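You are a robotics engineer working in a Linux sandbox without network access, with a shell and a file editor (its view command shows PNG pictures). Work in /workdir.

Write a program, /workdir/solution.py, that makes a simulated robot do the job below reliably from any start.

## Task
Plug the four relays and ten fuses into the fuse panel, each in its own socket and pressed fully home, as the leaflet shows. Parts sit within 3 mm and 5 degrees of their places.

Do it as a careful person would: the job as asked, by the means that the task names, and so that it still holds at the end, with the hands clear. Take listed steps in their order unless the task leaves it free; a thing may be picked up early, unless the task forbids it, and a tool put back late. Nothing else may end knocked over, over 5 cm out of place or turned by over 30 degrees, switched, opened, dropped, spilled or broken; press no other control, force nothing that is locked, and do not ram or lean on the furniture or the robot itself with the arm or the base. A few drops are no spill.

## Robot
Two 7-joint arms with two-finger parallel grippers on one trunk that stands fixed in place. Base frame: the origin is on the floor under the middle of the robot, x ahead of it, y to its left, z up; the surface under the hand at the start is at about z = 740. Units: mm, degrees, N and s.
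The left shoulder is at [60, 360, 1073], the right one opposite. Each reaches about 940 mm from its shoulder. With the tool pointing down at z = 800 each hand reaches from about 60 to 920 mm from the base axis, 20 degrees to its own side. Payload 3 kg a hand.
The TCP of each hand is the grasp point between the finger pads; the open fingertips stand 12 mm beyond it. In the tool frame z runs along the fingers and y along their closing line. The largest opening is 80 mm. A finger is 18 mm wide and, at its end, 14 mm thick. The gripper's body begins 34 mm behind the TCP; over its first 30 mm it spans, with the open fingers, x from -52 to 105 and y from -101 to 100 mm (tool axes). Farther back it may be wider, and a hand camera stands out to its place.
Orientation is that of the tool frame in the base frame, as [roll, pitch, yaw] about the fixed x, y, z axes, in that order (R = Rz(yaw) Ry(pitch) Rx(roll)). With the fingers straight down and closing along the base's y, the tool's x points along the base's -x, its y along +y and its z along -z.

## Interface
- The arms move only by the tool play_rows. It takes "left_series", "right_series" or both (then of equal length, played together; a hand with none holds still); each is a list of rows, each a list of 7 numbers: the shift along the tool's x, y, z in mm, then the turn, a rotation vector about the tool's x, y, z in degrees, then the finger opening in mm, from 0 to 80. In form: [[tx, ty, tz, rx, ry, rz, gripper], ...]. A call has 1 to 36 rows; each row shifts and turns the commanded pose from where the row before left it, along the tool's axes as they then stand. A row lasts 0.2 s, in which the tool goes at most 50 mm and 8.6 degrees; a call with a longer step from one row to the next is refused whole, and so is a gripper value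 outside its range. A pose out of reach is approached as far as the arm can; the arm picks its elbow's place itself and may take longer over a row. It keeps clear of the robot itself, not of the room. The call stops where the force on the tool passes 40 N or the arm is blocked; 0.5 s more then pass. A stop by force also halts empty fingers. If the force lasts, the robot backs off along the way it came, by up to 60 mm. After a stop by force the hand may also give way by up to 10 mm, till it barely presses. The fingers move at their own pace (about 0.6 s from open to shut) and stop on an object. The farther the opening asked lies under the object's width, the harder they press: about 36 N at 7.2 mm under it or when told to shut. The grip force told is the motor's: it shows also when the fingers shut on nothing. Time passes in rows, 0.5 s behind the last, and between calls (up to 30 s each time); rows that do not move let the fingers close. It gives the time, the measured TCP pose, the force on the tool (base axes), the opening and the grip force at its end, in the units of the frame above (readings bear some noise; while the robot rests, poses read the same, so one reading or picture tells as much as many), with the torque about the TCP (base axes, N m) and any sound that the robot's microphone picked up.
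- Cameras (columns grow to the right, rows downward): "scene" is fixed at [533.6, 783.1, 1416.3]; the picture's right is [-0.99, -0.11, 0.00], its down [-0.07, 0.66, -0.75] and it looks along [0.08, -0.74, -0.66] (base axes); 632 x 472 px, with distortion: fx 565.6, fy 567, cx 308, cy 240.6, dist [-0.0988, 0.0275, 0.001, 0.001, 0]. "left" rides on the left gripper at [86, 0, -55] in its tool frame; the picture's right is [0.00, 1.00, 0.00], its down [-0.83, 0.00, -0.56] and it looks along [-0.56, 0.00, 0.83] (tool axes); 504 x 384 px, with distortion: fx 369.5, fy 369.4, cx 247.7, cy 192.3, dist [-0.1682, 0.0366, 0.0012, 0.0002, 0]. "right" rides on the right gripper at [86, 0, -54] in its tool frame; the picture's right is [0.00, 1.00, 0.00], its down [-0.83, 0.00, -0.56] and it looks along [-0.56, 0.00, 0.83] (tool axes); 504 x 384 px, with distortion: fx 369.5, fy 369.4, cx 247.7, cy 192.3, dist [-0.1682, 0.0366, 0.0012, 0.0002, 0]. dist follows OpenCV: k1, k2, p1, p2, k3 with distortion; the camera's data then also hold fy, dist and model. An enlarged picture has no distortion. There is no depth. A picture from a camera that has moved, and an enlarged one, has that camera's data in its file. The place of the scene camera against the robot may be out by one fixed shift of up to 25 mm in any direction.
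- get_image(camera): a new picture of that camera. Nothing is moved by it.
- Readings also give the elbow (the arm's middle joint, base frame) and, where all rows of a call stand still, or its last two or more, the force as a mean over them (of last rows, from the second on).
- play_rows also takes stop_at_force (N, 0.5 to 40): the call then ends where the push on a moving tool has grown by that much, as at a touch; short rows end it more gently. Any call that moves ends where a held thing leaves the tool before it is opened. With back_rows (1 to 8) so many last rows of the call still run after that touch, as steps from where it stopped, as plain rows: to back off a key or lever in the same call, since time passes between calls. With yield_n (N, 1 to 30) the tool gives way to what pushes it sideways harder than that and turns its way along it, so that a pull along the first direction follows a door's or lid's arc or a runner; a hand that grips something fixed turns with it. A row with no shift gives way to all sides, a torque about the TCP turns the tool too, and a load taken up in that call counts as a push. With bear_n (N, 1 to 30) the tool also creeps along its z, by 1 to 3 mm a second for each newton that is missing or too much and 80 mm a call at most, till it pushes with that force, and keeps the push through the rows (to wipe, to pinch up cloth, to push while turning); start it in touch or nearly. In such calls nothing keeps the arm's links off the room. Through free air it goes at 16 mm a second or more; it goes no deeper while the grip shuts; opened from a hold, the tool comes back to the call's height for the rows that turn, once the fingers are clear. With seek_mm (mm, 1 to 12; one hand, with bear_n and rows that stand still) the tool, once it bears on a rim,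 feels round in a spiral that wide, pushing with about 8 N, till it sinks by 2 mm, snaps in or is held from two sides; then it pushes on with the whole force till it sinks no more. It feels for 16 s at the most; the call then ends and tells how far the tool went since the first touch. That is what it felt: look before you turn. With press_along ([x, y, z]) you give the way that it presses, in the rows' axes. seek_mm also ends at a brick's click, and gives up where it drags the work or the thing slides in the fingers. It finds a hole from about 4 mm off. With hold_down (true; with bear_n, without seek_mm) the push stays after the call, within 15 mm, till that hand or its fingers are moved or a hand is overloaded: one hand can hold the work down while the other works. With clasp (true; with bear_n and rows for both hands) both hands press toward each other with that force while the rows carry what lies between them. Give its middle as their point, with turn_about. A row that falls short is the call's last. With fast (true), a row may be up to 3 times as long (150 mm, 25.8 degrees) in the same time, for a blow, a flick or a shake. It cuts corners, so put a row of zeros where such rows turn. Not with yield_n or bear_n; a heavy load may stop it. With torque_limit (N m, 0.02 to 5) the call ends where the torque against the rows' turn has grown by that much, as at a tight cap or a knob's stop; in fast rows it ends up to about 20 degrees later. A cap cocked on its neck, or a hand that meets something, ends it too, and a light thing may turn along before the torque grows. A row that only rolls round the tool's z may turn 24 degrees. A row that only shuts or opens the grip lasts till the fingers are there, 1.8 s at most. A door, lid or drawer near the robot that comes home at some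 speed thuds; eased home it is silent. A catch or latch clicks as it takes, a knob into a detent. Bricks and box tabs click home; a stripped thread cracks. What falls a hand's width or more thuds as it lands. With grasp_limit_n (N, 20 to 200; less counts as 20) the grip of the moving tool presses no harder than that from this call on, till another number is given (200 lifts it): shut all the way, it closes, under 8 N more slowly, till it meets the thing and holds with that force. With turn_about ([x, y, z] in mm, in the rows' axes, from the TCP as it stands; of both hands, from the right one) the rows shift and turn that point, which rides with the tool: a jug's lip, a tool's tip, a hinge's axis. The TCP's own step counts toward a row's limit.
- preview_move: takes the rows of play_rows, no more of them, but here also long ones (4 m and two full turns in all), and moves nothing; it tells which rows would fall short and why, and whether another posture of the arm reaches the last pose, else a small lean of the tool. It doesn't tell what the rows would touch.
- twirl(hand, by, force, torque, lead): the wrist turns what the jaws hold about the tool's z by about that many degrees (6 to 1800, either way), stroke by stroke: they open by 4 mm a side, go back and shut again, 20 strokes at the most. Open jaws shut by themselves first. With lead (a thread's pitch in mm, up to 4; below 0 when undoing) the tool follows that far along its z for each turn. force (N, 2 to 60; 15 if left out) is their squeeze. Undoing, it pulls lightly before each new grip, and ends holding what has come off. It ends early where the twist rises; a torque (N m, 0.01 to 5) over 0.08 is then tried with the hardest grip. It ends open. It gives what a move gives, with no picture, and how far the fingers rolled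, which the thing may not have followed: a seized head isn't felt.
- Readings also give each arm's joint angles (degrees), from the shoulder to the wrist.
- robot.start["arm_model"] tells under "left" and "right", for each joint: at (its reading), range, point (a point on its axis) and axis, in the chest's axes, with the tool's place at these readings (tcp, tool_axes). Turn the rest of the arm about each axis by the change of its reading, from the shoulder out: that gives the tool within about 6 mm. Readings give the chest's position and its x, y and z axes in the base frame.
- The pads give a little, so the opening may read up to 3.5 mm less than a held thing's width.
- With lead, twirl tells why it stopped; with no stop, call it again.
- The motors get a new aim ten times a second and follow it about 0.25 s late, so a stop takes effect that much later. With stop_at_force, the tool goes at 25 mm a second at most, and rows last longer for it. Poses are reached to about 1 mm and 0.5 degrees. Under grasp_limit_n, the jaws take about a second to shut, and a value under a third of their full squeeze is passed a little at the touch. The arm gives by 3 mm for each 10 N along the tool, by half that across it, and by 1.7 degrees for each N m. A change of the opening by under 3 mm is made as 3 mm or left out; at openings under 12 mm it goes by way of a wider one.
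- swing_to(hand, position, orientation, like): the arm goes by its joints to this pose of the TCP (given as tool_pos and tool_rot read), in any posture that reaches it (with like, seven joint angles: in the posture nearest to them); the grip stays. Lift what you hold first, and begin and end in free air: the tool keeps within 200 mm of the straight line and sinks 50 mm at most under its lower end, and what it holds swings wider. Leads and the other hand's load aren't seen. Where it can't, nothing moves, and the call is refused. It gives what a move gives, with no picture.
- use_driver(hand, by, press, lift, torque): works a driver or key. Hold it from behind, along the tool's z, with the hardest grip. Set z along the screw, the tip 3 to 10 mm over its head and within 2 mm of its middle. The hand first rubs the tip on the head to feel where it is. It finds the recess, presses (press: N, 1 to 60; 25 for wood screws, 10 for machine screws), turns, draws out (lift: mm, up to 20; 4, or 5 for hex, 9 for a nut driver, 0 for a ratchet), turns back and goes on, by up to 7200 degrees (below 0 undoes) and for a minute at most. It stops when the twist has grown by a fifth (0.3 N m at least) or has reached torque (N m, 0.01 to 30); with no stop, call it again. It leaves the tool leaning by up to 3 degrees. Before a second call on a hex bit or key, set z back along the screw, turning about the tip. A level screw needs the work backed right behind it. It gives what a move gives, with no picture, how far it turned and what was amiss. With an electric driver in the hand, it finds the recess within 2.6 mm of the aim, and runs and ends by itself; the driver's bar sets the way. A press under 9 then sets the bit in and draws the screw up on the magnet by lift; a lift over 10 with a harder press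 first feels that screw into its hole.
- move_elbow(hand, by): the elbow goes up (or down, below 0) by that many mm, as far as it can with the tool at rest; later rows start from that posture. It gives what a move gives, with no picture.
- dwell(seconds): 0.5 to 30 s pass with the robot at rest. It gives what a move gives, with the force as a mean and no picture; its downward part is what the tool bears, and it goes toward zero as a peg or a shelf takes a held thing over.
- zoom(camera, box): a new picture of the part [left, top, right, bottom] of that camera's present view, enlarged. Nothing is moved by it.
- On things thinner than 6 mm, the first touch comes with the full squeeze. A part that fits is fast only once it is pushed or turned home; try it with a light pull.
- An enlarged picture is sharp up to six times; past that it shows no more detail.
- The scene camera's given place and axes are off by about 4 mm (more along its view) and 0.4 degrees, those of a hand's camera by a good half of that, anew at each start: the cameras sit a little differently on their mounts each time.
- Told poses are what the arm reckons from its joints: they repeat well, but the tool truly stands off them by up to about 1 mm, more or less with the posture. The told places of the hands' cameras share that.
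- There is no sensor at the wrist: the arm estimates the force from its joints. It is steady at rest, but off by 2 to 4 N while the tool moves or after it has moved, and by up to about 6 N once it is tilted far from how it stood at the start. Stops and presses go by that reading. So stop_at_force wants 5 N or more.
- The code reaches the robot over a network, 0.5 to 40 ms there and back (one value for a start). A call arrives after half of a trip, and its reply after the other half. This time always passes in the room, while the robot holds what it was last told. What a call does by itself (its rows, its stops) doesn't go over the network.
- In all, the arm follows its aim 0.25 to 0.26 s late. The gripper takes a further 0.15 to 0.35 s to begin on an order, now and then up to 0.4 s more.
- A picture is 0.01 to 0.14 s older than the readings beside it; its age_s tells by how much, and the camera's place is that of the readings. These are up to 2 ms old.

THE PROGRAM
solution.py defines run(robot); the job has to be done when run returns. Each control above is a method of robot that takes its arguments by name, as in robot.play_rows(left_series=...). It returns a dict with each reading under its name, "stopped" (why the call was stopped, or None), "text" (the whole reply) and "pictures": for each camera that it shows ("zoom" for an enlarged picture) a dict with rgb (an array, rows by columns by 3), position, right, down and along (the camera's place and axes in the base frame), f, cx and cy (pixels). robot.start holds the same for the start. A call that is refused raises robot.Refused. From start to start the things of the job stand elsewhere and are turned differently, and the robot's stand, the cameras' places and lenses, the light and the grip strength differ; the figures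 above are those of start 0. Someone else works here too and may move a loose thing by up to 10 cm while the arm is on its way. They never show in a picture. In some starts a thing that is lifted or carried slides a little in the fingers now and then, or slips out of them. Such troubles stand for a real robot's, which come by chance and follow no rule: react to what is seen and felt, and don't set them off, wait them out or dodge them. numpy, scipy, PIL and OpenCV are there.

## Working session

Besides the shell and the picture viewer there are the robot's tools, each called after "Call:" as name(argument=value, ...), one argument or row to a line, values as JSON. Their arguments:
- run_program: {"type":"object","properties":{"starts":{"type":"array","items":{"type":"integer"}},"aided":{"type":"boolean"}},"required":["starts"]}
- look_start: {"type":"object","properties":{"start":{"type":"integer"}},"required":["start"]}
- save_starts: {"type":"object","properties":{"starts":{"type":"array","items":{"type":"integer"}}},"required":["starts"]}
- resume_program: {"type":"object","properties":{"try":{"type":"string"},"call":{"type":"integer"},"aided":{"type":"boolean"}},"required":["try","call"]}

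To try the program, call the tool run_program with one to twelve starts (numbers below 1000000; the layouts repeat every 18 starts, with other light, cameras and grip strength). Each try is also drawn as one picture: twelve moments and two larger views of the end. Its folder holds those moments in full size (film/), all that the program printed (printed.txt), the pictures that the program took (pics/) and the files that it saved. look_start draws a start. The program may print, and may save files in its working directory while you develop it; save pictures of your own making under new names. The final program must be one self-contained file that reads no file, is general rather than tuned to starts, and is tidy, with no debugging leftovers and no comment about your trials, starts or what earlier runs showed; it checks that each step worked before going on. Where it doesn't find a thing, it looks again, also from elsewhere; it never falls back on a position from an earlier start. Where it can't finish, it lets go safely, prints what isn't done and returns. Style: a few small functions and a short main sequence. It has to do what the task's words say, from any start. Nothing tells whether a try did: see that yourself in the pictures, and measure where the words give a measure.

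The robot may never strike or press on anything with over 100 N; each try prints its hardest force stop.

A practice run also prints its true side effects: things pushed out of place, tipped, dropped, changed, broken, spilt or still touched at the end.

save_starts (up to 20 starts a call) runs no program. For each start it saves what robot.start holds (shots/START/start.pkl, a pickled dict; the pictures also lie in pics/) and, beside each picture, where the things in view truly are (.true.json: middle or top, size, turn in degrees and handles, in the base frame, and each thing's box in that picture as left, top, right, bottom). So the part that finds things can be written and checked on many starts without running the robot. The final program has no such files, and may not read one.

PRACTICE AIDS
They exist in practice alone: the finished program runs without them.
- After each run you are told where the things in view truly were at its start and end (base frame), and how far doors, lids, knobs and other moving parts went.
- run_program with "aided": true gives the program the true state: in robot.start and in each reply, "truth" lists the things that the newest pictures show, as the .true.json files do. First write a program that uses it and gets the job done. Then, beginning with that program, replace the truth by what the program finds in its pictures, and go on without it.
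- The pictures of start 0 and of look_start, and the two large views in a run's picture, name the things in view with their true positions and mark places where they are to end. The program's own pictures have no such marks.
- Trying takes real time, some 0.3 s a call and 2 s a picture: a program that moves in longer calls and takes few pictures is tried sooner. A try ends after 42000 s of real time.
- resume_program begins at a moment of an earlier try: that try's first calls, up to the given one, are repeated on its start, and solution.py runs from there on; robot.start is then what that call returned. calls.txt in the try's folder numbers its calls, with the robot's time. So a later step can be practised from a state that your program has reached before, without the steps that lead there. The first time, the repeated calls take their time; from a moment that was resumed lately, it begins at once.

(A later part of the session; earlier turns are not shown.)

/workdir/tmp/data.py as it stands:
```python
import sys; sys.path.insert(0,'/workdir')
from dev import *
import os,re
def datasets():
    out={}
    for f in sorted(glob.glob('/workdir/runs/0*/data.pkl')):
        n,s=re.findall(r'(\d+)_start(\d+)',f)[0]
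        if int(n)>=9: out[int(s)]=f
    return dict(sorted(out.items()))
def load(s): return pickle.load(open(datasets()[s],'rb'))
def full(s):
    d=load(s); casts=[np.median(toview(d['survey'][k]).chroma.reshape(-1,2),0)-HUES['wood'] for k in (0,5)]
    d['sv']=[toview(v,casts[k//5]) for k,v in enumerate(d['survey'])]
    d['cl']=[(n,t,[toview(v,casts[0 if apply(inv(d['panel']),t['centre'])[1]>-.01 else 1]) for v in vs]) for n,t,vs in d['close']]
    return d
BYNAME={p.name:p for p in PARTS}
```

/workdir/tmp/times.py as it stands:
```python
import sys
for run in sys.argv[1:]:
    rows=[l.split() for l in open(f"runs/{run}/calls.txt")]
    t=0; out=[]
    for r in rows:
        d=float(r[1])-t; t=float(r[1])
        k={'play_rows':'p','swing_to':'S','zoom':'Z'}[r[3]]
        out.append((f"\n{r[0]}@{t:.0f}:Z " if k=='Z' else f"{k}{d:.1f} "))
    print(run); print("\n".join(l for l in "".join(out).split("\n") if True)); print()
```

Call:
run_program(
  starts=[9018,9019,9020,9021,9022,9023,9024,9025,9026],
)

```text
start 9018: the program ran to its end; ended at 1269 s after 842 calls; force stops 0; side effects: none; picture: runs/041_start9018/film.png
truly, at the start (base frame, mm): black relay middle [799.0, 147.0, 754.0], turned 16.0 degrees; green relay middle [582.0, 173.0, 754.0], turned -17.0 degrees; grey relay middle [800.0, 264.0, 754.0], turned -69.0 degrees; yellow relay middle [722.0, 368.0, 754.0], turned 51.0 degrees; blue maxi fuse middle [608.0, 19.0, 750.0], turned -173.0 degrees; orange maxi fuse middle [802.0, -407.0, 744.0], turned 120.0 degrees; green maxi fuse middle [769.0, -99.0, 750.0], turned 3.0 degrees; red maxi fuse middle [760.0, -202.0, 744.0], turned -86.0 degrees; yellow blade fuse middle [812.0, -257.0, 743.0], turned -83.0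 degrees; red blade fuse middle [488.0, -173.0, 743.0], turned -33.0 degrees; green blade fuse middle [590.0, -202.0, 743.0], turned 147.0 degrees; brown blade fuse middle [823.0, -164.0, 743.0], turned -107.0 degrees; blue blade fuse middle [473.0, -237.0, 743.0], turned -102.0 degrees; purple blade fuse middle [598.0, -167.0, 743.0], turned -118.0 degrees; fuse holder middle [685.0, -275.0, 749.0], turned -90.0 degrees; relay holder middle [685.0, 255.0, 749.0], turned -90.0 degrees
truly, at the end (base frame, mm): black relay middle [719.0, 78.0, 797.0], turned -90.0 degrees; green relay middle [719.0, 26.0, 797.0], turned -90.0 degrees; grey relay middle [719.0, -26.0, 797.0], turned -90.0 degrees; yellow relay middle [719.0, -78.0, 797.0], turned -90.0 degrees; blue maxi fuse middle [661.0, 92.0, 795.0], turned -90.0 degrees; orange maxi fuse middle [661.0, 66.0, 795.0], turned -90.0 degrees; green maxi fuse middle [661.0, 40.0, 795.0], turned -90.0 degrees; red maxi fuse middle [661.0, 14.0, 795.0], turned -90.0 degrees; yellow blade fuse middle [661.0, -18.0, 793.0], turned -90.0 degrees; red blade fuse middle [661.0, -35.0, 793.0], turned -90.0 degrees; green blade fuse middle [661.0, -51.0, 793.0], turned -90.0 degrees; brown blade fuse middle [661.0, -68.0, 793.0], turned -90.0 degrees; blue blade fuse middle [661.0, -84.0, 793.0], turned -90.0 degrees; purple blade fuse middle [661.0, -101.0, 793.0], turned -90.0 degrees
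All relays and fuses are home.

start 9019: the program ran to its end; ended at 1410 s after 842 calls; force stops 0; side effects: none; picture: runs/041_start9019/film.png
truly, at the start (base frame, mm): black relay middle [916.0, 283.0, 754.0], turned -68.0 degrees; green relay middle [519.0, 340.0, 754.0], turned 81.0 degrees; grey relay middle [518.0, 167.0, 754.0], turned 163.0 degrees; yellow relay middle [526.0, 224.0, 754.0], turned -73.0 degrees; blue maxi fuse middle [784.0, -281.0, 744.0], turned -110.0 degrees; orange maxi fuse middle [500.0, 16.0, 744.0], turned -128.0 degrees; green maxi fuse middle [833.0, -404.0, 744.0], turned 12.0 degrees; red maxi fuse middle [626.0, -171.0, 744.0], turned -113.0 degrees; yellow blade fuse middle [670.0, -398.0, 743.0], turned 22.0 degrees; red blade fuse middle [786.0, -224.0, 743.0], turned -137.0 degrees; green blade fuse middle [765.0, -162.0, 743.0], turned 129.0 degrees; brown blade fuse middle [537.0, -227.0, 743.0], turned 174.0 degrees; blue blade fuse middle [596.0, -226.0, 743.0], turned -35.0 degrees; purple blade fuse middle [533.0, -136.0, 743.0], turned -83.0 degrees; fuse holder middle [685.0, -275.0, 749.0], turned -90.0 degrees; relay holder middle [685.0, 255.0, 749.0], turned -90.0 degrees
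truly, at the end (base frame, mm): black relay middle [964.0, 262.0, 754.0], turned -68.0 degrees; green relay middle [719.0, 26.0, 797.0], turned -90.0 degrees; grey relay middle [719.0, -26.0, 797.0], turned -90.0 degrees; yellow relay middle [719.0, -78.0, 797.0], turned -90.0 degrees; blue maxi fuse middle [661.0, 92.0, 795.0], turned -90.0 degrees; orange maxi fuse middle [661.0, 66.0, 795.0], turned -90.0 degrees; green maxi fuse middle [661.0, 40.0, 795.0], turned -90.0 degrees; red maxi fuse middle [661.0, 14.0, 795.0], turned -90.0 degrees; yellow blade fuse middle [661.0, -18.0, 793.0], turned -90.0 degrees; red blade fuse middle [661.0, -35.0, 793.0], turned -90.0 degrees; green blade fuse middle [661.0, -51.0, 793.0], turned -90.0 degrees; brown blade fuse middle [661.0, -67.0, 793.0], turned -90.0 degrees; blue blade fuse middle [661.0, -84.0, 793.0], turned -90.0 degrees; purple blade fuse middle [661.0, -100.0, 793.0], turned -90.0 degrees
black relay: no hand gets at it
black relay: no hand gets at it
black relay: no hand gets at it
black relay: no hand gets at it
black relay: no hand gets at it
green blade fuse: stopped (right hand): the held thing left the tool; the commanded pose is now the measured one; trying again
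black relay: no hand gets at it
Not done: black relay

start 9020: the program ran to its end; ended at 1353 s after 861 calls; force stops 0; side effects: none; picture: runs/041_start9020/film.png
truly, at the start (base frame, mm): black relay middle [708.0, 122.0, 754.0], turned -118.0 degrees; green relay middle [542.0, 109.0, 757.0], turned 90.0 degrees; grey relay middle [692.0, 60.0, 754.0], turned 133.0 degrees; yellow relay middle [612.0, 117.0, 754.0], turned 93.0 degrees; blue maxi fuse middle [396.0, -299.0, 744.0], turned 135.0 degrees; orange maxi fuse middle [692.0, -302.0, 744.0], turned -69.0 degrees; green maxi fuse middle [787.0, -266.0, 744.0], turned -54.0 degrees; red maxi fuse middle [725.0, -241.0, 744.0], turned 21.0 degrees; yellow blade fuse middle [467.0, -91.0, 743.0], turned 111.0 degrees; red blade fuse middle [333.0, -358.0, 743.0], turned -107.0 degrees; green blade fuse middle [625.0, -416.0, 743.0], turned 115.0 degrees; brown blade fuse middle [442.0, -178.0, 743.0], turned -115.0 degrees; blue blade fuse middle [729.0, -427.0, 743.0], turned -36.0 degrees; purple blade fuse middle [556.0, -206.0, 743.0], turned 154.0 degrees; fuse holder middle [585.0, -325.0, 749.0], turned -90.0 degrees; relay holder middle [585.0, 205.0, 749.0], turned -90.0 degrees
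truly, at the end (base frame, mm): black relay middle [619.0, 28.0, 797.0], turned -90.0 degrees; green relay middle [619.0, -24.0, 797.0], turned -90.0 degrees; grey relay middle [619.0, -76.0, 797.0], turned -90.0 degrees; yellow relay middle [619.0, -128.0, 797.0], turned -90.0 degrees; blue maxi fuse middle [561.0, 42.0, 795.0], turned 90.0 degrees; orange maxi fuse middle [561.0, 16.0, 795.0], turned -90.0 degrees; green maxi fuse middle [561.0, -10.0, 795.0], turned -90.0 degrees; red maxi fuse middle [561.0, -36.0, 795.0], turned -90.0 degrees; yellow blade fuse middle [561.0, -68.0, 793.0], turned -90.0 degrees; red blade fuse middle [561.0, -85.0, 793.0], turned -90.0 degrees; green blade fuse middle [561.0, -101.0, 793.0], turned -90.0 degrees; brown blade fuse middle [561.0, -118.0, 793.0], turned -90.0 degrees; blue blade fuse middle [561.0, -134.0, 793.0], turned -90.0 degrees; purple blade fuse middle [561.0, -151.0, 793.0], turned -90.0 degrees; fuse holder middle [585.0, -325.0, 749.0], turned -90.0 degrees; relay holder middle [585.0, 205.0, 749.0], turned -90.0 degrees
All relays and fuses are home.

start 9021: the program ran to its end; ended at 1444 s after 920 calls; force stops 0; side effects: none; picture: runs/041_start9021/film.png
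truly, at the start (base frame, mm): black relay middle [771.0, -80.0, 759.0], turned 0.0 degrees; green relay middle [548.0, 291.0, 754.0], turned -1.0 degrees; grey relay middle [613.0, 157.0, 758.0], turned 66.0 degrees; yellow relay middle [843.0, 212.0, 754.0], turned -10.0 degrees; blue maxi fuse middle [684.0, -141.0, 750.0], turned -101.0 degrees; orange maxi fuse middle [712.0, -453.0, 744.0], turned -84.0 degrees; green maxi fuse middle [881.0, -364.0, 744.0], turned -100.0 degrees; red maxi fuse middle [510.0, -61.0, 744.0], turned 1.0 degrees; yellow blade fuse middle [609.0, -76.0, 749.0], turned 163.0 degrees; red blade fuse middle [799.0, -326.0, 743.0], turned -165.0 degrees; green blade fuse middle [521.0, -135.0, 743.0], turned 85.0 degrees; brown blade fuse middle [493.0, -180.0, 743.0], turned -84.0 degrees; blue blade fuse middle [538.0, 5.0, 743.0], turned 176.0 degrees; purple blade fuse middle [515.0, -283.0, 743.0], turned 110.0 degrees; relay holder middle [685.0, 255.0, 749.0], turned -90.0 degrees; fuse holder middle [685.0, -275.0, 749.0], turned -90.0 degrees
truly, at the end (base frame, mm): black relay middle [719.0, 78.0, 797.0], turned -90.0 degrees; green relay middle [719.0, 26.0, 797.0], turned -90.0 degrees; grey relay middle [719.0, -27.0, 797.0], turned -90.0 degrees; yellow relay middle [719.0, -78.0, 797.0], turned -90.0 degrees; blue maxi fuse middle [661.0, 92.0, 795.0], turned -90.0 degrees; orange maxi fuse middle [661.0, 66.0, 795.0], turned -90.0 degrees; green maxi fuse middle [661.0, 40.0, 795.0], turned -90.0 degrees; red maxi fuse middle [661.0, 14.0, 795.0], turned -90.0 degrees; yellow blade fuse middle [661.0, -18.0, 793.0], turned 90.0 degrees; red blade fuse middle [661.0, -35.0, 793.0], turned -90.0 degrees; green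 blade fuse middle [661.0, -51.0, 793.0], turned -90.0 degrees; brown blade fuse middle [661.0, -68.0, 793.0], turned 90.0 degrees; blue blade fuse middle [661.0, -84.0, 793.0], turned -90.0 degrees; purple blade fuse middle [661.0, -101.0, 793.0], turned -90.0 degrees
brown blade fuse: it is not home; trying again
All relays and fuses are home.

start 9022: the program ran to its end; ended at 1457 s after 945 calls; force stops 0; side effects: none; picture: runs/041_start9022/film.png
truly, at the start (base frame, mm): black relay middle [630.0, 205.0, 758.0], turned 90.0 degrees; green relay middle [779.0, 105.0, 757.0], turned 0.0 degrees; grey relay middle [774.0, 265.0, 754.0], turned -11.0 degrees; yellow relay middle [895.0, 253.0, 754.0], turned 150.0 degrees; blue maxi fuse middle [486.0, -215.0, 744.0], turned 49.0 degrees; orange maxi fuse middle [520.0, -115.0, 744.0], turned 162.0 degrees; green maxi fuse middle [765.0, -279.0, 744.0], turned -3.0 degrees; red maxi fuse middle [822.0, -166.0, 744.0], turned -73.0 degrees; yellow blade fuse middle [848.0, -324.0, 743.0], turned -124.0 degrees; red blade fuse middle [510.0, -56.0, 743.0], turned 73.0 degrees; green blade fuse middle [569.0, -57.0, 743.0], turned -129.0 degrees; brown blade fuse middle [803.0, -112.0, 743.0], turned -68.0 degrees; blue blade fuse middle [764.0, -29.0, 749.0], turned -15.0 degrees; purple blade fuse middle [601.0, 97.0, 747.0], turned 180.0 degrees; fuse holder middle [685.0, -225.0, 749.0], turned -90.0 degrees; relay holder middle [685.0, 305.0, 749.0], turned -90.0 degrees
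truly, at the end (base frame, mm): black relay middle [719.0, 128.0, 797.0], turned -90.0 degrees; green relay middle [719.0, 76.0, 797.0], turned -89.0 degrees; grey relay middle [719.0, 24.0, 797.0], turned -90.0 degrees; yellow relay middle [719.0, -28.0, 797.0], turned -90.0 degrees; blue maxi fuse middle [661.0, 142.0, 795.0], turned 90.0 degrees; orange maxi fuse middle [661.0, 116.0, 795.0], turned 90.0 degrees; green maxi fuse middle [661.0, 90.0, 795.0], turned -90.0 degrees; red maxi fuse middle [661.0, 64.0, 795.0], turned -90.0 degrees; yellow blade fuse middle [661.0, 32.0, 793.0], turned -90.0 degrees; red blade fuse middle [661.0, 15.0, 793.0], turned -90.0 degrees; green blade fuse middle [661.0, -1.0, 793.0], turned -90.0 degrees; brown blade fuse middle [661.0, -18.0, 793.0], turned -90.0 degrees; blue blade fuse middle [661.0, -34.0, 793.0], turned -90.0 degrees; purple blade fuse middle [661.0, -51.0, 793.0], turned -90.0 degrees; relay holder middle [685.0, 305.0, 749.0], turned -90.0 degrees
purple blade fuse: it is not well between the fingers; trying again
All relays and fuses are home.

start 9023: the program ran to its end; ended at 1350 s after 876 calls; force stops 0; side effects: none; picture: runs/041_start9023/film.png
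truly, at the start (base frame, mm): black relay middle [540.0, 339.0, 754.0], turned -101.0 degrees; green relay middle [453.0, 151.0, 754.0], turned -96.0 degrees; grey relay middle [819.0, 367.0, 754.0], turned -147.0 degrees; yellow relay middle [542.0, 200.0, 754.0], turned 46.0 degrees; blue maxi fuse middle [793.0, 65.0, 744.0], turned -3.0 degrees; orange maxi fuse middle [676.0, -168.0, 744.0], turned 22.0 degrees; green maxi fuse middle [784.0, -88.0, 744.0], turned -2.0 degrees; red maxi fuse middle [878.0, -394.0, 744.0], turned -41.0 degrees; yellow blade fuse middle [745.0, -148.0, 748.0], turned -90.0 degrees; red blade fuse middle [838.0, -286.0, 743.0], turned -19.0 degrees; green blade fuse middle [849.0, -211.0, 743.0], turned -72.0 degrees; brown blade fuse middle [526.0, -27.0, 743.0], turned 82.0 degrees; blue blade fuse middle [670.0, -432.0, 743.0], turned -143.0 degrees; purple blade fuse middle [596.0, -21.0, 746.0], turned -179.0 degrees; fuse holder middle [685.0, -275.0, 749.0], turned -90.0 degrees; relay holder middle [685.0, 255.0, 749.0], turned -90.0 degrees
truly, at the end (base frame, mm): black relay middle [719.0, 78.0, 797.0], turned -90.0 degrees; green relay middle [719.0, 26.0, 797.0], turned -90.0 degrees; grey relay middle [719.0, -26.0, 797.0], turned -90.0 degrees; yellow relay middle [719.0, -78.0, 797.0], turned -90.0 degrees; blue maxi fuse middle [661.0, 92.0, 795.0], turned 90.0 degrees; orange maxi fuse middle [661.0, 66.0, 795.0], turned -90.0 degrees; green maxi fuse middle [661.0, 40.0, 795.0], turned -90.0 degrees; red maxi fuse middle [661.0, 14.0, 795.0], turned -90.0 degrees; yellow blade fuse middle [661.0, -18.0, 793.0], turned 90.0 degrees; red blade fuse middle [661.0, -35.0, 793.0], turned -90.0 degrees;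 green blade fuse middle [661.0, -51.0, 793.0], turned -90.0 degrees; brown blade fuse middle [661.0, -68.0, 793.0], turned -90.0 degrees; blue blade fuse middle [661.0, -84.0, 793.0], turned -90.0 degrees; purple blade fuse middle [661.0, -101.0, 793.0], turned -90.0 degrees
All relays and fuses are home.

start 9024: the program ran to its end; ended at 1343 s after 862 calls; force stops 0; side effects: none; picture: runs/041_start9024/film.png
truly, at the start (base frame, mm): black relay middle [484.0, 230.0, 754.0], turned 21.0 degrees; green relay middle [537.0, -123.0, 755.0], turned -179.0 degrees; grey relay middle [758.0, 242.0, 754.0], turned 128.0 degrees; yellow relay middle [539.0, -51.0, 757.0], turned 180.0 degrees; blue maxi fuse middle [812.0, -275.0, 744.0], turned 139.0 degrees; orange maxi fuse middle [638.0, -426.0, 744.0], turned 52.0 degrees; green maxi fuse middle [490.0, -178.0, 744.0], turned -167.0 degrees; red maxi fuse middle [485.0, -304.0, 744.0], turned 157.0 degrees; yellow blade fuse middle [412.0, -354.0, 743.0], turned 90.0 degrees; red blade fuse middle [759.0, -245.0, 743.0], turned -41.0 degrees; green blade fuse middle [399.0, -113.0, 743.0], turned -102.0 degrees; brown blade fuse middle [559.0, -329.0, 743.0], turned -73.0 degrees; blue blade fuse middle [530.0, -228.0, 743.0], turned -107.0 degrees; purple blade fuse middle [762.0, -342.0, 743.0], turned 63.0 degrees; fuse holder middle [635.0, -325.0, 749.0], turned -90.0 degrees; relay holder middle [635.0, 205.0, 749.0], turned -90.0 degrees
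truly, at the end (base frame, mm): black relay middle [669.0, 28.0, 797.0], turned -90.0 degrees; green relay middle [669.0, -24.0, 797.0], turned -90.0 degrees; grey relay middle [669.0, -76.0, 797.0], turned -90.0 degrees; yellow relay middle [669.0, -128.0, 797.0], turned -90.0 degrees; blue maxi fuse middle [611.0, 42.0, 795.0], turned -90.0 degrees; orange maxi fuse middle [611.0, 16.0, 795.0], turned 90.0 degrees; green maxi fuse middle [611.0, -10.0, 795.0], turned -90.0 degrees; red maxi fuse middle [611.0, -36.0, 795.0], turned -90.0 degrees; yellow blade fuse middle [611.0, -68.0, 793.0], turned -90.0 degrees; red blade fuse middle [611.0, -85.0, 793.0], turned -90.0 degrees; green blade fuse middle [611.0, -101.0, 793.0], turned -90.0 degrees; brown blade fuse middle [611.0, -118.0, 793.0], turned -90.0 degrees; blue blade fuse middle [611.0, -134.0, 793.0], turned -90.0 degrees; purple blade fuse middle [611.0, -151.0, 793.0], turned -90.0 degrees; fuse holder middle [635.0, -325.0, 749.0], turned -90.0 degrees
brown blade fuse: stopped (right hand): the held thing left the tool; the commanded pose is now the measured one; trying again
All relays and fuses are home.

start 9025: the program ran to its end; ended at 1333 s after 849 calls; force stops 0; side effects: none; picture: runs/041_start9025/film.png
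truly, at the start (base frame, mm): black relay middle [498.0, 14.0, 759.0], turned -179.0 degrees; green relay middle [441.0, 167.0, 754.0], turned 36.0 degrees; grey relay middle [734.0, 122.0, 754.0], turned -144.0 degrees; yellow relay middle [717.0, 304.0, 754.0], turned 78.0 degrees; blue maxi fuse middle [740.0, -243.0, 744.0], turned 88.0 degrees; orange maxi fuse middle [705.0, -185.0, 744.0], turned -17.0 degrees; green maxi fuse middle [717.0, -330.0, 744.0], turned 153.0 degrees; red maxi fuse middle [490.0, -320.0, 744.0], turned 16.0 degrees; yellow blade fuse middle [692.0, -86.0, 749.0], turned -125.0 degrees; red blade fuse middle [472.0, -146.0, 743.0], turned 101.0 degrees; green blade fuse middle [678.0, -54.0, 743.0], turned -155.0 degrees; brown blade fuse middle [467.0, -209.0, 743.0], turned -9.0 degrees; blue blade fuse middle [729.0, 67.0, 743.0], turned -170.0 degrees; purple blade fuse middle [433.0, 42.0, 743.0], turned -136.0 degrees; fuse holder middle [570.0, -306.0, 749.0], turned -87.0 degrees; relay holder middle [585.0, 255.0, 749.0], turned -90.0 degrees
truly, at the end (base frame, mm): black relay middle [619.0, 78.0, 797.0], turned -90.0 degrees; green relay middle [619.0, 26.0, 797.0], turned -90.0 degrees; grey relay middle [619.0, -26.0, 797.0], turned -90.0 degrees; yellow relay middle [619.0, -78.0, 797.0], turned -90.0 degrees; blue maxi fuse middle [561.0, 92.0, 795.0], turned -90.0 degrees; orange maxi fuse middle [561.0, 66.0, 795.0], turned -90.0 degrees; green maxi fuse middle [561.0, 40.0, 795.0], turned -90.0 degrees; red maxi fuse middle [561.0, 14.0, 795.0], turned -90.0 degrees; yellow blade fuse middle [561.0, -18.0, 793.0], turned -90.0 degrees; red blade fuse middle [561.0, -35.0, 793.0], turned -90.0 degrees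; green blade fuse middle [561.0, -51.0, 793.0], turned -90.0 degrees; brown blade fuse middle [561.0, -68.0, 793.0], turned -90.0 degrees; blue blade fuse middle [561.0, -84.0, 793.0], turned -90.0 degrees; purple blade fuse middle [561.0, -101.0, 793.0], turned -90.0 degrees; fuse holder middle [570.0, -306.0, 749.0], turned -87.0 degrees; relay holder middle [585.0, 255.0, 749.0], turned -90.0 degrees
All relays and fuses are home.

start 9026: the program ran to its end; ended at 1377 s after 932 calls; force stops 0; side effects: none; picture: runs/041_start9026/film.png
truly, at the start (base frame, mm): black relay middle [580.0, 471.0, 754.0], turned 147.0 degrees; green relay middle [390.0, 239.0, 754.0], turned 24.0 degrees; grey relay middle [719.0, 278.0, 754.0], turned 79.0 degrees; yellow relay middle [690.0, 479.0, 754.0], turned -63.0 degrees; blue maxi fuse middle [706.0, -67.0, 744.0], turned 175.0 degrees; orange maxi fuse middle [743.0, -167.0, 744.0], turned -8.0 degrees; green maxi fuse middle [648.0, -290.0, 744.0], turned -157.0 degrees; red maxi fuse middle [452.0, -292.0, 744.0], turned 101.0 degrees; yellow blade fuse middle [666.0, -147.0, 743.0], turned 166.0 degrees; red blade fuse middle [392.0, -83.0, 743.0], turned -104.0 degrees; green blade fuse middle [459.0, -220.0, 743.0], turned -84.0 degrees; brown blade fuse middle [459.0, -49.0, 743.0], turned 66.0 degrees; blue blade fuse middle [577.0, -291.0, 743.0], turned 66.0 degrees; purple blade fuse middle [417.0, 50.0, 743.0], turned -146.0 degrees; fuse holder middle [585.0, -175.0, 749.0], turned -90.0 degrees; relay holder middle [585.0, 355.0, 749.0], turned -90.0 degrees
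truly, at the end (base frame, mm): black relay middle [619.0, 178.0, 797.0], turned -90.0 degrees; green relay middle [619.0, 126.0, 797.0], turned -90.0 degrees; grey relay middle [619.0, 74.0, 797.0], turned -90.0 degrees; yellow relay middle [619.0, 22.0, 797.0], turned -90.0 degrees; blue maxi fuse middle [561.0, 192.0, 795.0], turned -90.0 degrees; orange maxi fuse middle [561.0, 166.0, 795.0], turned -90.0 degrees; green maxi fuse middle [561.0, 140.0, 795.0], turned -90.0 degrees; red maxi fuse middle [561.0, 114.0, 795.0], turned -90.0 degrees; yellow blade fuse middle [561.0, 82.0, 793.0], turned -90.0 degrees; red blade fuse middle [561.0, 65.0, 793.0], turned -90.0 degrees; green blade fuse middle [561.0, 49.0, 793.0], turned -90.0 degrees; brown blade fuse middle [561.0, 33.0, 793.0], turned -90.0 degrees; blue blade fuse middle [561.0, 16.0, 793.0], turned -90.0 degrees; purple blade fuse middle [561.0, -1.0, 793.0], turned -90.0 degrees; relay holder middle [585.0, 355.0, 749.0], turned -90.0 degrees
All relays and fuses are home.
```

View /workdir/runs/041_start9019/film.png

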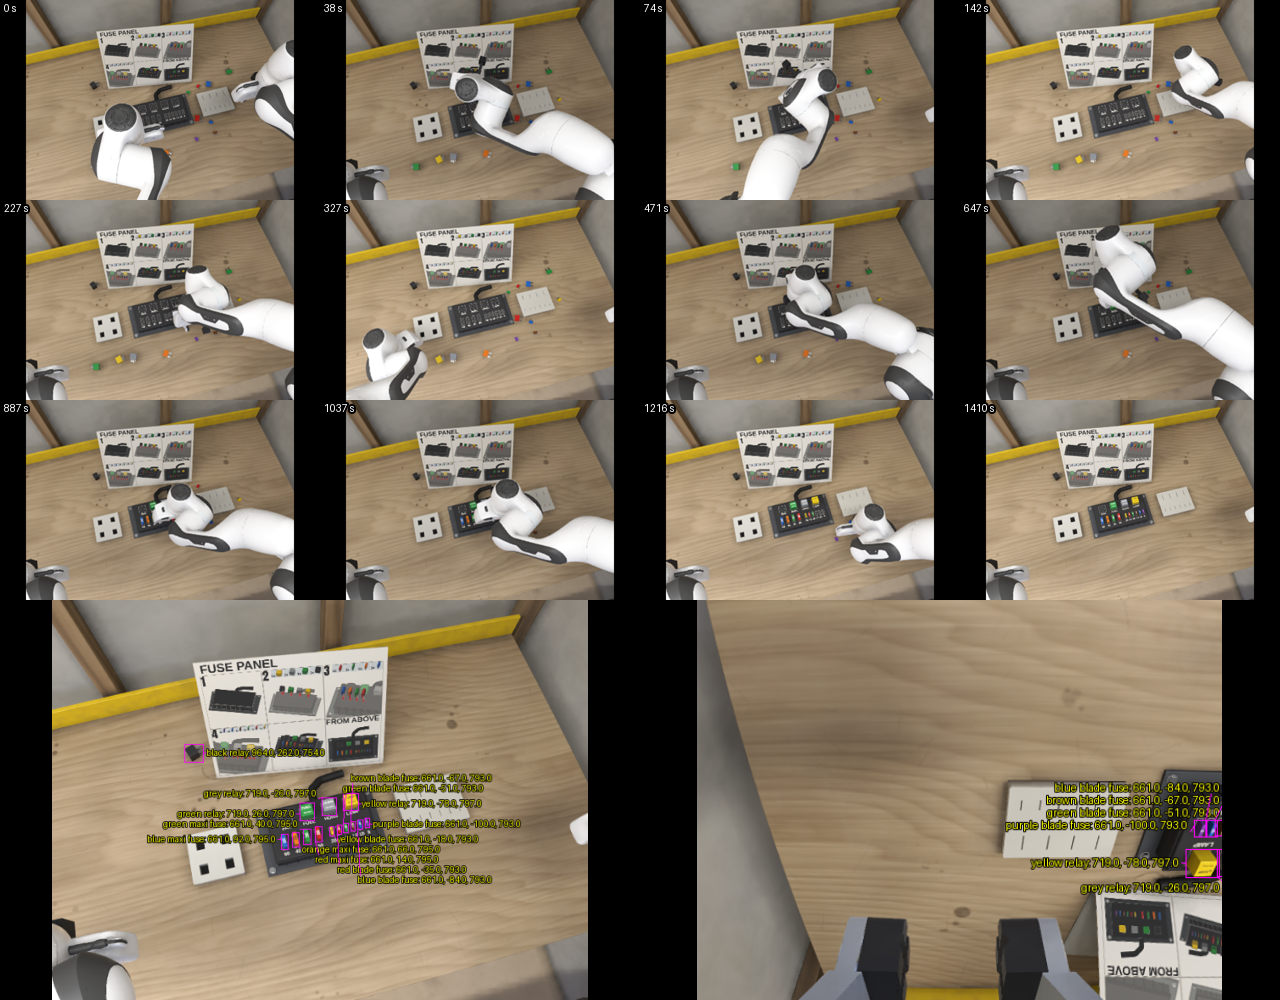

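```bash
cd /workdir; cmp solution.py tmp/final_v5.py && echo V5; cp -r src tmp/src_v5; sed -i 's/if l.count(.p0.7.)+l.count(.p0.8.)>3/if True/' tmp/times.py; python tmp/times.py 041_start9019 | sed -n 28,75p | cut -c1-200; grep -h furniture runs/*start{1,19,109,127,2017,1999,5005,7003}/log.txt 2>/dev/null | tail -5; cat tmp/notes.py; ls tmp/*.py
```

```text
V5
61@96:Z S3.8 
63@100:Z S1.8 
65@102:Z S3.3 
67@105:Z S20.6 S1.7 
70@128:Z S2.6 
72@130:Z S12.1 
74@142:Z S2.5 
76@145:Z S11.4 
78@156:Z S2.8 
80@159:Z S9.6 
82@169:Z S4.7 
84@174:Z S6.3 
86@180:Z S2.2 
88@182:Z S6.1 
90@188:Z S2.8 
92@191:Z S9.3 
94@200:Z S2.4 
96@203:Z S7.2 
98@210:Z S2.9 
100@213:Z S14.0 
102@227:Z S4.6 
104@232:Z S7.3 
106@239:Z S2.6 
108@242:Z S6.2 S3.7 
111@252:Z S4.8 
113@257:Z S15.4 
115@272:Z S4.7 
117@277:Z S9.6 
119@286:Z S2.2 
121@289:Z S11.4 
123@300:Z S5.4 
125@305:Z p21.4 S3.3 p2.1 p1.8 p7.1 p1.0 S2.3 
133@344:Z S3.5 
135@348:Z S7.9 
137@356:Z S2.9 
139@359:Z S8.4 
141@367:Z S2.0 
143@370:Z S10.9 S3.6 
146@384:Z S4.7 
148@389:Z S31.8 p1.1 
151@422:Z p3.1 p1.1 p1.2 p1.3 S1.4 S2.5 p1.8 p1.5 p1.2 p1.1 S2.7 
163@441:Z S6.0 S4.0 p1.3 
167@452:Z p2.9 p0.9 p1.2 p1.3 S1.4 S2.4 S2.4 S1.0 p1.5 p1.8 
178@469:Z p1.6 p0.7 p0.8 p0.7 p0.8 p0.7 p0.7 p0.8 p0.7 p0.8 p0.7 p0.8 p0.7 p0.8 p0.7 p0.7 p0.8 p0.7 p0.8 p1.5 p1.2 p1.1 S4.4 S2.0 p1.3 
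204@496:Z p3.1 p1.2 p1.1 p1.4 S1.2 S3.9 p1.8 p2.1 p1.5 p1.1 S2.2 
216@516:Z S4.3 S4.5 S1.0 p1.3 
221@527:Z p3.2 p0.9 p1.1 p1.4 S1.4 S2.4 S2.4 S1.0 p1.5 p1.8 
232@544:Z p1.7 p0.7 p0.8 p0.7 p0.8 p0.7 p0.8 p0.7 p0.7 p0.8 p0.7 p0.8 p0.7 p0.8 p0.7 p0.8 p0.7 p0.8 p0.7 p1.5 p1.4 p1.1 S4.0 S1.6 p1.2 
79 furniture [944.4   -7.36  -8.  ] [ 682.82 -274.21    0.  ] [684.82 255.79   0.  ]
73 furniture [945.92  -0.85  -9.  ] [ 682.58 -274.07    0.  ] [684.58 255.93   0.  ]
107 furniture [946.52  -1.31  -8.  ] [ 682.93 -274.16    0.  ] [684.93 255.84   0.  ]
104 furniture [946.6   -1.33  -8.  ] [685.01 255.82   0.  ] [ 685.01 -276.18    0.  ]
import sys; sys.path.insert(0,'/workdir/tmp')
from data import *
def notes(run): return [(w,BYNAME[n],toview(v),k) for w,n,v,k in pickle.load(open(glob.glob(f'/workdir/runs/{run}/notes.pkl')[0],'rb'))]
def draw(i,w,part,v,k,dots=True):
    im=v.rgb.copy()
    if dots:
        if 'pose' in k: im=overlay(v,part.shape,k['pose'],im=im)
        if 'panel' in k:
            for x,y in v.project(apply(k['panel'],PRINT)):
                if abs(x)<2000 and abs(y)<2000: cv2.circle(im,(int(x*16),int(y*16)),20,(255,0,0),-1,cv2.LINE_AA,4)
    return label(im,f'{i} {w} {part.name}')
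if __name__=='__main__':
    N=notes(sys.argv[1]); sel=[int(a) for a in sys.argv[2:]] or range(len(N))
    ims=[draw(i,*N[i]) for i in sel]
    if len(ims)>20: grid(ims,7,size=(280,213))
    elif len(ims)>6: grid(ims,4,size=(440,335))
    else: grid(ims,3)
tmp/ba.py
tmp/core.py
tmp/data.py
tmp/e60.py
tmp/final.py
tmp/final_v1.py
tmp/final_v2.py
tmp/final_v3.py
tmp/final_v4.py
tmp/final_v5.py
tmp/ik.py
tmp/lint.py
tmp/mont.py
tmp/notes.py
tmp/o2.py
tmp/o3.py
tmp/ortho.py
tmp/s20.py
tmp/s21.py
tmp/s22.py
tmp/s23.py
tmp/s24.py
tmp/s25.py
tmp/solution_030_debug.py
tmp/sub.py
tmp/t1.py
tmp/t10.py
tmp/t11.py
tmp/t12.py
tmp/t13.py
tmp/t14.py
tmp/t15.py
tmp/t16.py
tmp/t17.py
tmp/t18.py
tmp/t2.py
tmp/t20.py
tmp/t21.py
tmp/t22.py
tmp/t23.py
tmp/t24.py
tmp/t25.py
tmp/t26.py
tmp/t27.py
tmp/t28.py
tmp/t29.py
tmp/t3.py
tmp/t30.py
tmp/t31.py
tmp/t32.py
tmp/t33.py
tmp/t34.py
tmp/t35.py
tmp/t36.py
tmp/t37.py
tmp/t38.py
tmp/t39.py
tmp/t4.py
tmp/t40.py
tmp/t41.py
tmp/t5.py
tmp/t50.py
tmp/t51.py
tmp/t52.py
tmp/t53.py
tmp/t54.py
tmp/t55.py
tmp/t56.py
tmp/t57.py
tmp/t58.py
tmp/t6.py
tmp/t7.py
tmp/t8.py
tmp/t9.py
tmp/times.py
```

```bash
cd /workdir && sed -n 1,80p tmp/data.py; cat tmp/t58.py | head -60; ls runs/041_start9019/pics | grep png | tr '\n' ' ' | cut -c1-1500; ls runs/041_start9019/film
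```

```text
import sys; sys.path.insert(0,'/workdir')
from dev import *
import os,re
def datasets():
    out={}
    for f in sorted(glob.glob('/workdir/runs/0*/data.pkl')):
        n,s=re.findall(r'(\d+)_start(\d+)',f)[0]
        if int(n)>=9: out[int(s)]=f
    return dict(sorted(out.items()))
def load(s): return pickle.load(open(datasets()[s],'rb'))
def full(s):
    d=load(s); casts=[np.median(toview(d['survey'][k]).chroma.reshape(-1,2),0)-HUES['wood'] for k in (0,5)]
    d['sv']=[toview(v,casts[k//5]) for k,v in enumerate(d['survey'])]
    d['cl']=[(n,t,[toview(v,casts[0 if apply(inv(d['panel']),t['centre'])[1]>-.01 else 1]) for v in vs]) for n,t,vs in d['close']]
    return d
BYNAME={p.name:p for p in PARTS}
from t57 import *
class Fake(Arm):
    def travel(self,joints,boxes,goal=None):
        self.route(joints,boxes); self.joints=joints; self.pose=self.aim=self.chain.forward(joints[None])[2][0]
    def look(self,point=None,span=None):
        class V: eye=(self.pose@self.lens)[:3,3]
        return V
def two(a):
    k,s,name,x,y,yaw=a; arms,panel,fx,P=scene(s); part=BYNAME[name]
    for arm in arms: arm.joints=HOME.copy(); arm.__class__=Fake
    if k%2: arms.reverse()
    pose=shift(x,y,740)@turn(z=yaw)@lying(part.shape)[0]; out=[]
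    if gap(apply(pose,part.shape.middle),[b for b in fx if b.half.max()<200])<25: return None
    b=Bench.__new__(Bench); b.arms,b.panel,b.fixed,b.poses=arms,panel,fx,{}
    for dist in (190,340):
        try:
            V=two_views(b,np.array([x,y,746.]),dist,90); base=norm(V[0].eye-V[1].eye)/dist
            if base<0.35: out.append(f'base{dist} {base:.2f}')
        except Trouble as e: out.append(f'view{dist} {e}')
    pl=plan_way(arms,part,pose,panel,fx,[])
    if pl is None: out.append('noplan')
    else:
        try:
            b.use(pl.arm).approach(hover(pl.tool),pl.tool,fx); j=pl.arm.joints
            up=moved(pl.tool,-45*sinking(pl.tool)); j2,c=pl.arm.chain.solve(up[None],j[None],20)
            if not np.isfinite(c[0]): out.append(f'lift short {(pl.arm.chain.forward(j2)[2][0]-up)[:3,3].round()}')
            if j[3]>166: out.append(f'elbow {j.round()}')
            pl.arm.joints=j2[0]; e=pl.goal@inv(pl.hold); pl.arm.approach(moved(e,35*UP),e,fx)
        except Trouble as e: out.append(str(e))
        if out: out.append(pl.arm.hand+f' lean {np.degrees(np.arccos(-pl.tool[2,2])):.0f}')
    return f'{s} {name} {x:.0f} {y:.0f} {yaw:.0f} '+' | '.join(out) if out else ''
if __name__=='__main__':
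    rng=np.random.default_rng(0)
    J=[(0,2,'red blade fuse',323,-421,yaw) for yaw in range(0,360,45)]
    J+=[(k,2,['red blade fuse','red maxi fuse','green relay'][k%3],rng.uniform(235,400),rng.uniform(-560,560),rng.uniform(0,360)) for k in range(160)]
    n=m=0
    for o in Pool(2).imap(two,J):
        if o is None: continue
        n+=1
        if o: m+=1; print(o,flush=True)
    print(m,n)
000_left.png 000_right.png 000_scene.png 003_zoom.png 011_zoom.png 013_zoom.png 016_zoom.png 017_zoom.png 020_zoom.png 022_zoom.png 025_zoom.png 027_zoom.png 030_zoom.png 039_zoom.png 041_zoom.png 044_zoom.png 045_zoom.png 048_zoom.png 050_zoom.png 053_zoom.png 055_zoom.png 058_zoom.png 060_zoom.png 063_zoom.png 065_zoom.png 068_zoom.png 070_zoom.png 074_zoom.png 076_zoom.png 079_zoom.png 081_zoom.png 083_zoom.png 087_zoom.png 089_zoom.png 092_zoom.png 094_zoom.png 097_zoom.png 099_zoom.png 102_zoom.png 104_zoom.png 107_zoom.png 109_zoom.png 111_zoom.png 114_zoom.png 116_zoom.png 119_zoom.png 121_zoom.png 123_zoom.png 126_zoom.png 128_zoom.png 131_zoom.png 133_zoom.png 136_zoom.png 139_zoom.png 142_zoom.png 144_zoom.png 147_zoom.png 149_zoom.png 151_zoom.png 154_zoom.png 164_zoom.png 166_zoom.png 168_zoom.png 170_zoom.png 173_zoom.png 175_zoom.png 178_zoom.png 181_zoom.png 185_zoom.png 197_zoom.png 202_zoom.png 213_zoom.png 241_zoom.png 253_zoom.png 259_zoom.png 270_zoom.png 297_zoom.png 310_zoom.png 314_zoom.png 326_zoom.png 350_zoom.png 353_zoom.png 356_zoom.png 373_zoom.png 385_zoom.png 411_zoom.png 427_zoom.png 440_zoom.png 467_zoom.png 482_zoom.png 495_zoom.png 520_zoom.png 536_zoom.png 547_zoom.png 570_zoom.png 572_zoom.png 575_zoom.png 590_zoom.png 603_zoom.png 626_zoom.png 643_zoom.png 655_zoom.png 678_zoom.png 689_zoom.png 691_zoom.png 693_zoom.png 695_zoom.png 697_zoom.png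 699_zoom.png 702_zoom.png 720_zoom.png 732_zoom.png 753_zoom.png 769_zoom.png 779_zoom.png 800
00_0s.png
01_38s.png
02_74s.png
03_142s.png
04_227s.png
05_327s.png
06_471s.png
07_647s.png
08_887s.png
09_1037s.png
10_1216s.png
11_1410s.png
```

```bash
cd /workdir && cat tmp/t57.py | head -40; cat dev.py | head -60; python - <<'E'
import cv2,numpy as np,json,glob
D='runs/041_start9019/pics/'
ims=[]
for n in (149,151,154,164,166,168,170,173,175,178,181,185):
    im=cv2.imread(D+f'{n:03d}_zoom.png'); j=json.load(open(D+f'{n:03d}_zoom.json'))
    im=cv2.resize(im,(420,320)); cv2.putText(im,f"{n} t={j.get('time_s','')} {np.round(j['position'])}",(5,18),0,0.5,(0,0,255),1); ims.append(im)
cv2.imwrite('tmp/v9019.png',np.vstack([np.hstack(ims[k:k+4]) for k in (0,4,8)]))
print(j)
E
```

```text
from t11 import *
def check(arm,start,end,boxes):
    joints,cost=arm.postures(end[None],boxes)
    j2,more=arm.chain.solve(start[None],joints,20)
    if not np.isfinite(cost+more): return f'OUT end {joints[0].round()} start {j2[0].round()} any {arm.postures(start[None],boxes)[1]}'
    try: arm.route(j2[0],boxes)
    except Trouble: return 'NOWAY'
def one(a):
    k,s,name,x,y,yaw=a; arms,panel,fx,P=scene(s); part=BYNAME[name]
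    for arm in arms: arm.joints=HOME.copy()
    pose=shift(x,y,740)@turn(z=yaw)@lying(part.shape)[0]; sh=[]; out=[]
    if gap(apply(pose,part.shape.middle),[b for b in fx if b.half.max()<200])<25: return None
    for n in range(3):
        pl=plan_way(arms,part,pose,panel,fx,sh)
        if pl is None: out.append('noplan'); break
        r=check(pl.arm,moved(pl.tool,-12*sinking(pl.tool))@shift(z=-45),pl.tool,fx)
        if not r: break
        out.append(pl.arm.hand[0]+f' lean {np.degrees(np.arccos(-pl.tool[2,2])):.0f} '+r); sh.append(pl.tool)
    return f'{s} {name} {x:.0f} {y:.0f} {yaw:.0f} '+' | '.join(out) if out else ''
if __name__=='__main__':
    arms=scene(2)[0]; print(arms[0].chain.low,arms[0].chain.high)
    rng=np.random.default_rng(0)
    J=[(0,2,'red blade fuse',323,-421,yaw) for yaw in range(0,360,45)]
    J+=[(k,2,['red blade fuse','red maxi fuse','green relay'][k%3],rng.uniform(235,400),rng.uniform(-560,560),rng.uniform(0,360)) for k in range(120)]
    n=m=0
    for o in Pool(2).imap(one,J):
        if o is None: continue
        n+=1
        if o: m+=1; print(o,flush=True)
    print(m,n)
import sys,pickle,glob,importlib,time
import numpy as np, cv2
src=''.join(open(f).read() for f in sorted(glob.glob('/workdir/src/[a-w]_*.py')))
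open('/workdir/tmp/core.py','w').write(src); sys.path.insert(0,'/workdir/tmp')
from core import *
np.set_printoptions(precision=2,suppress=True,linewidth=200)
def toview(d,cast=None):
    v=View.__new__(View); v.__dict__.update(d); v.fingers=[Box(*b) for b in d['fingers']]
    v.develop(cast if cast is not None else d.get('cast',np.zeros(2))); return v
def grid(ims,nc,out='/workdir/tmp/v.png',size=(504,384)):
    ims=[cv2.resize(i,size,interpolation=cv2.INTER_AREA) for i in ims]
    while len(ims)%nc: ims.append(np.zeros_like(ims[0]))
    cv2.imwrite(out,np.vstack([np.hstack(ims[i:i+nc]) for i in range(0,len(ims),nc)])[:,:,::-1])
def label(im,t,y=16,s=.6):
    im=np.ascontiguousarray(im).copy(); cv2.putText(im,t,(3,y),0,s,(0,0,0),3); cv2.putText(im,t,(3,y),0,s,(255,255,0),1); return im
def overlay(v,shape,pose,blockers=[],im=None,col=(0,255,255)):
    im=v.rgb.copy() if im is None else im
    p,n,c,m=outline(shape,pose,v,blockers)[:4]
    for (x,y),cc in zip(v.project(p),c): cv2.circle(im,(int(x*16),int(y*16)),24 if cc else 12,col if cc else (255,0,255),-1,cv2.LINE_AA,4)
    return im
import core; core.log=lambda *a: print(*a,flush=True); core.note=lambda *a,**k: None
{'position': [530.5, 415.5, 870.0], 'right': [0.9881, -0.1541, -0.0009], 'down': [-0.1271, -0.818, 0.5609], 'along': [-0.0872, -0.554, -0.8279], 'f': 910.6, 'cx': 265.5, 'cy': 161.7, 'age_s': 0.051}
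```

View /workdir/tmp/v9019.png

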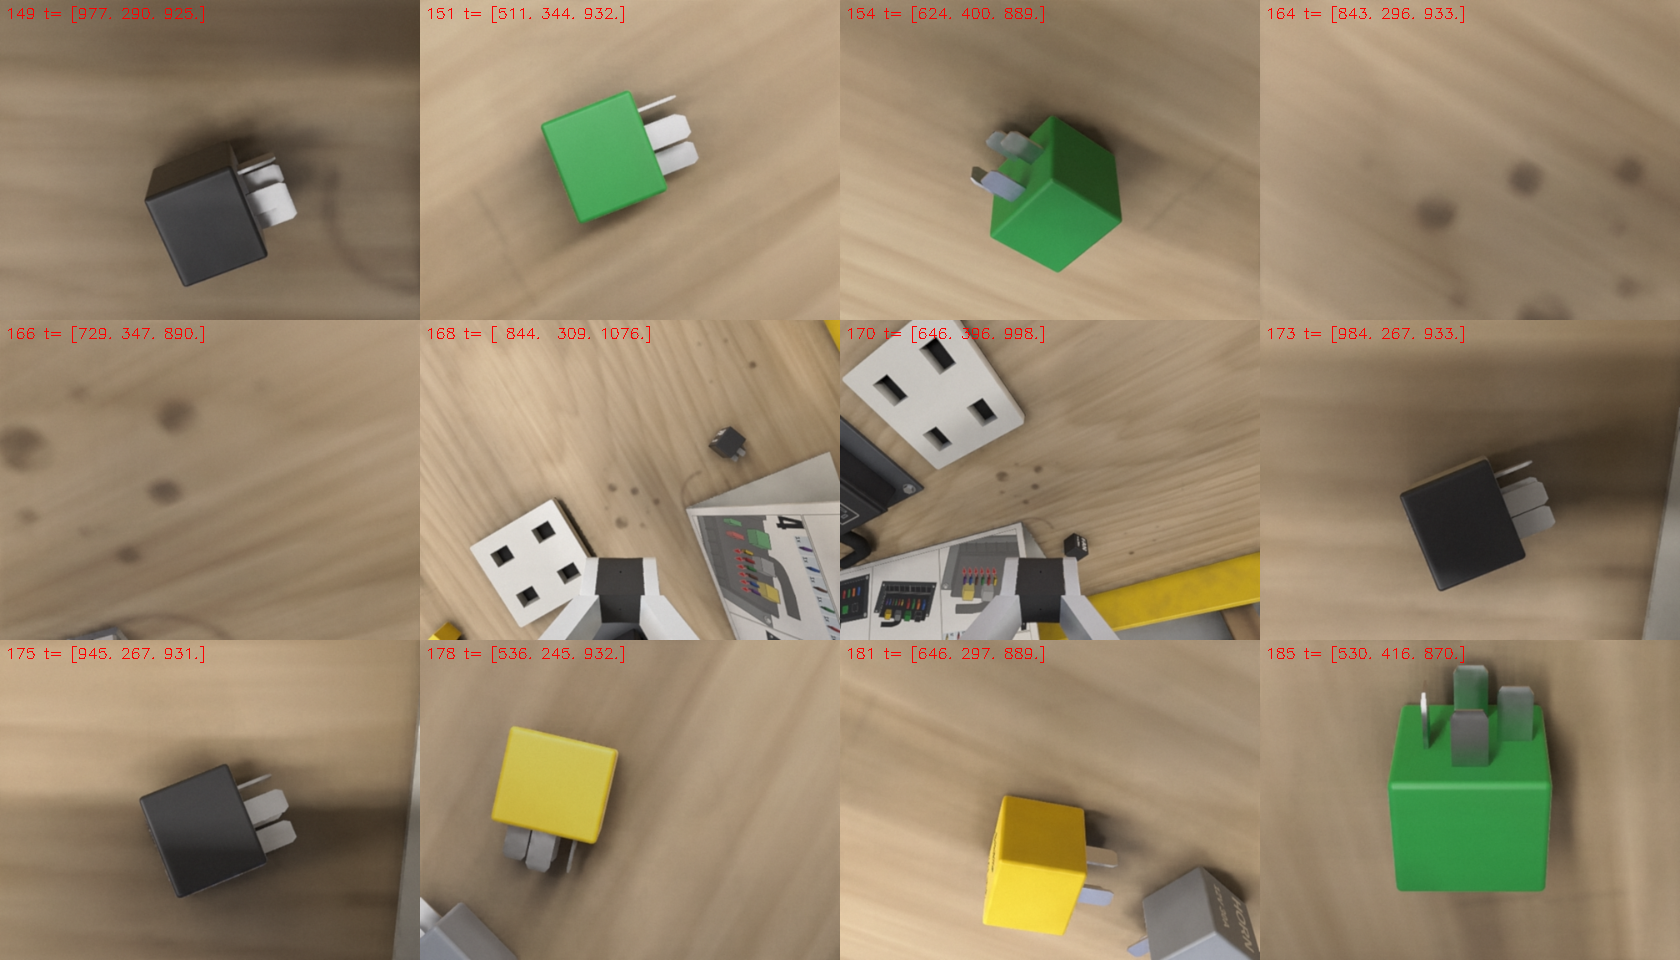

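Call:
save_starts(
  starts=[9019],
)

```text
shots/9019: start.pkl, pics/000_scene.true.json, pics/000_right.true.json, pics/000_left.true.json
```

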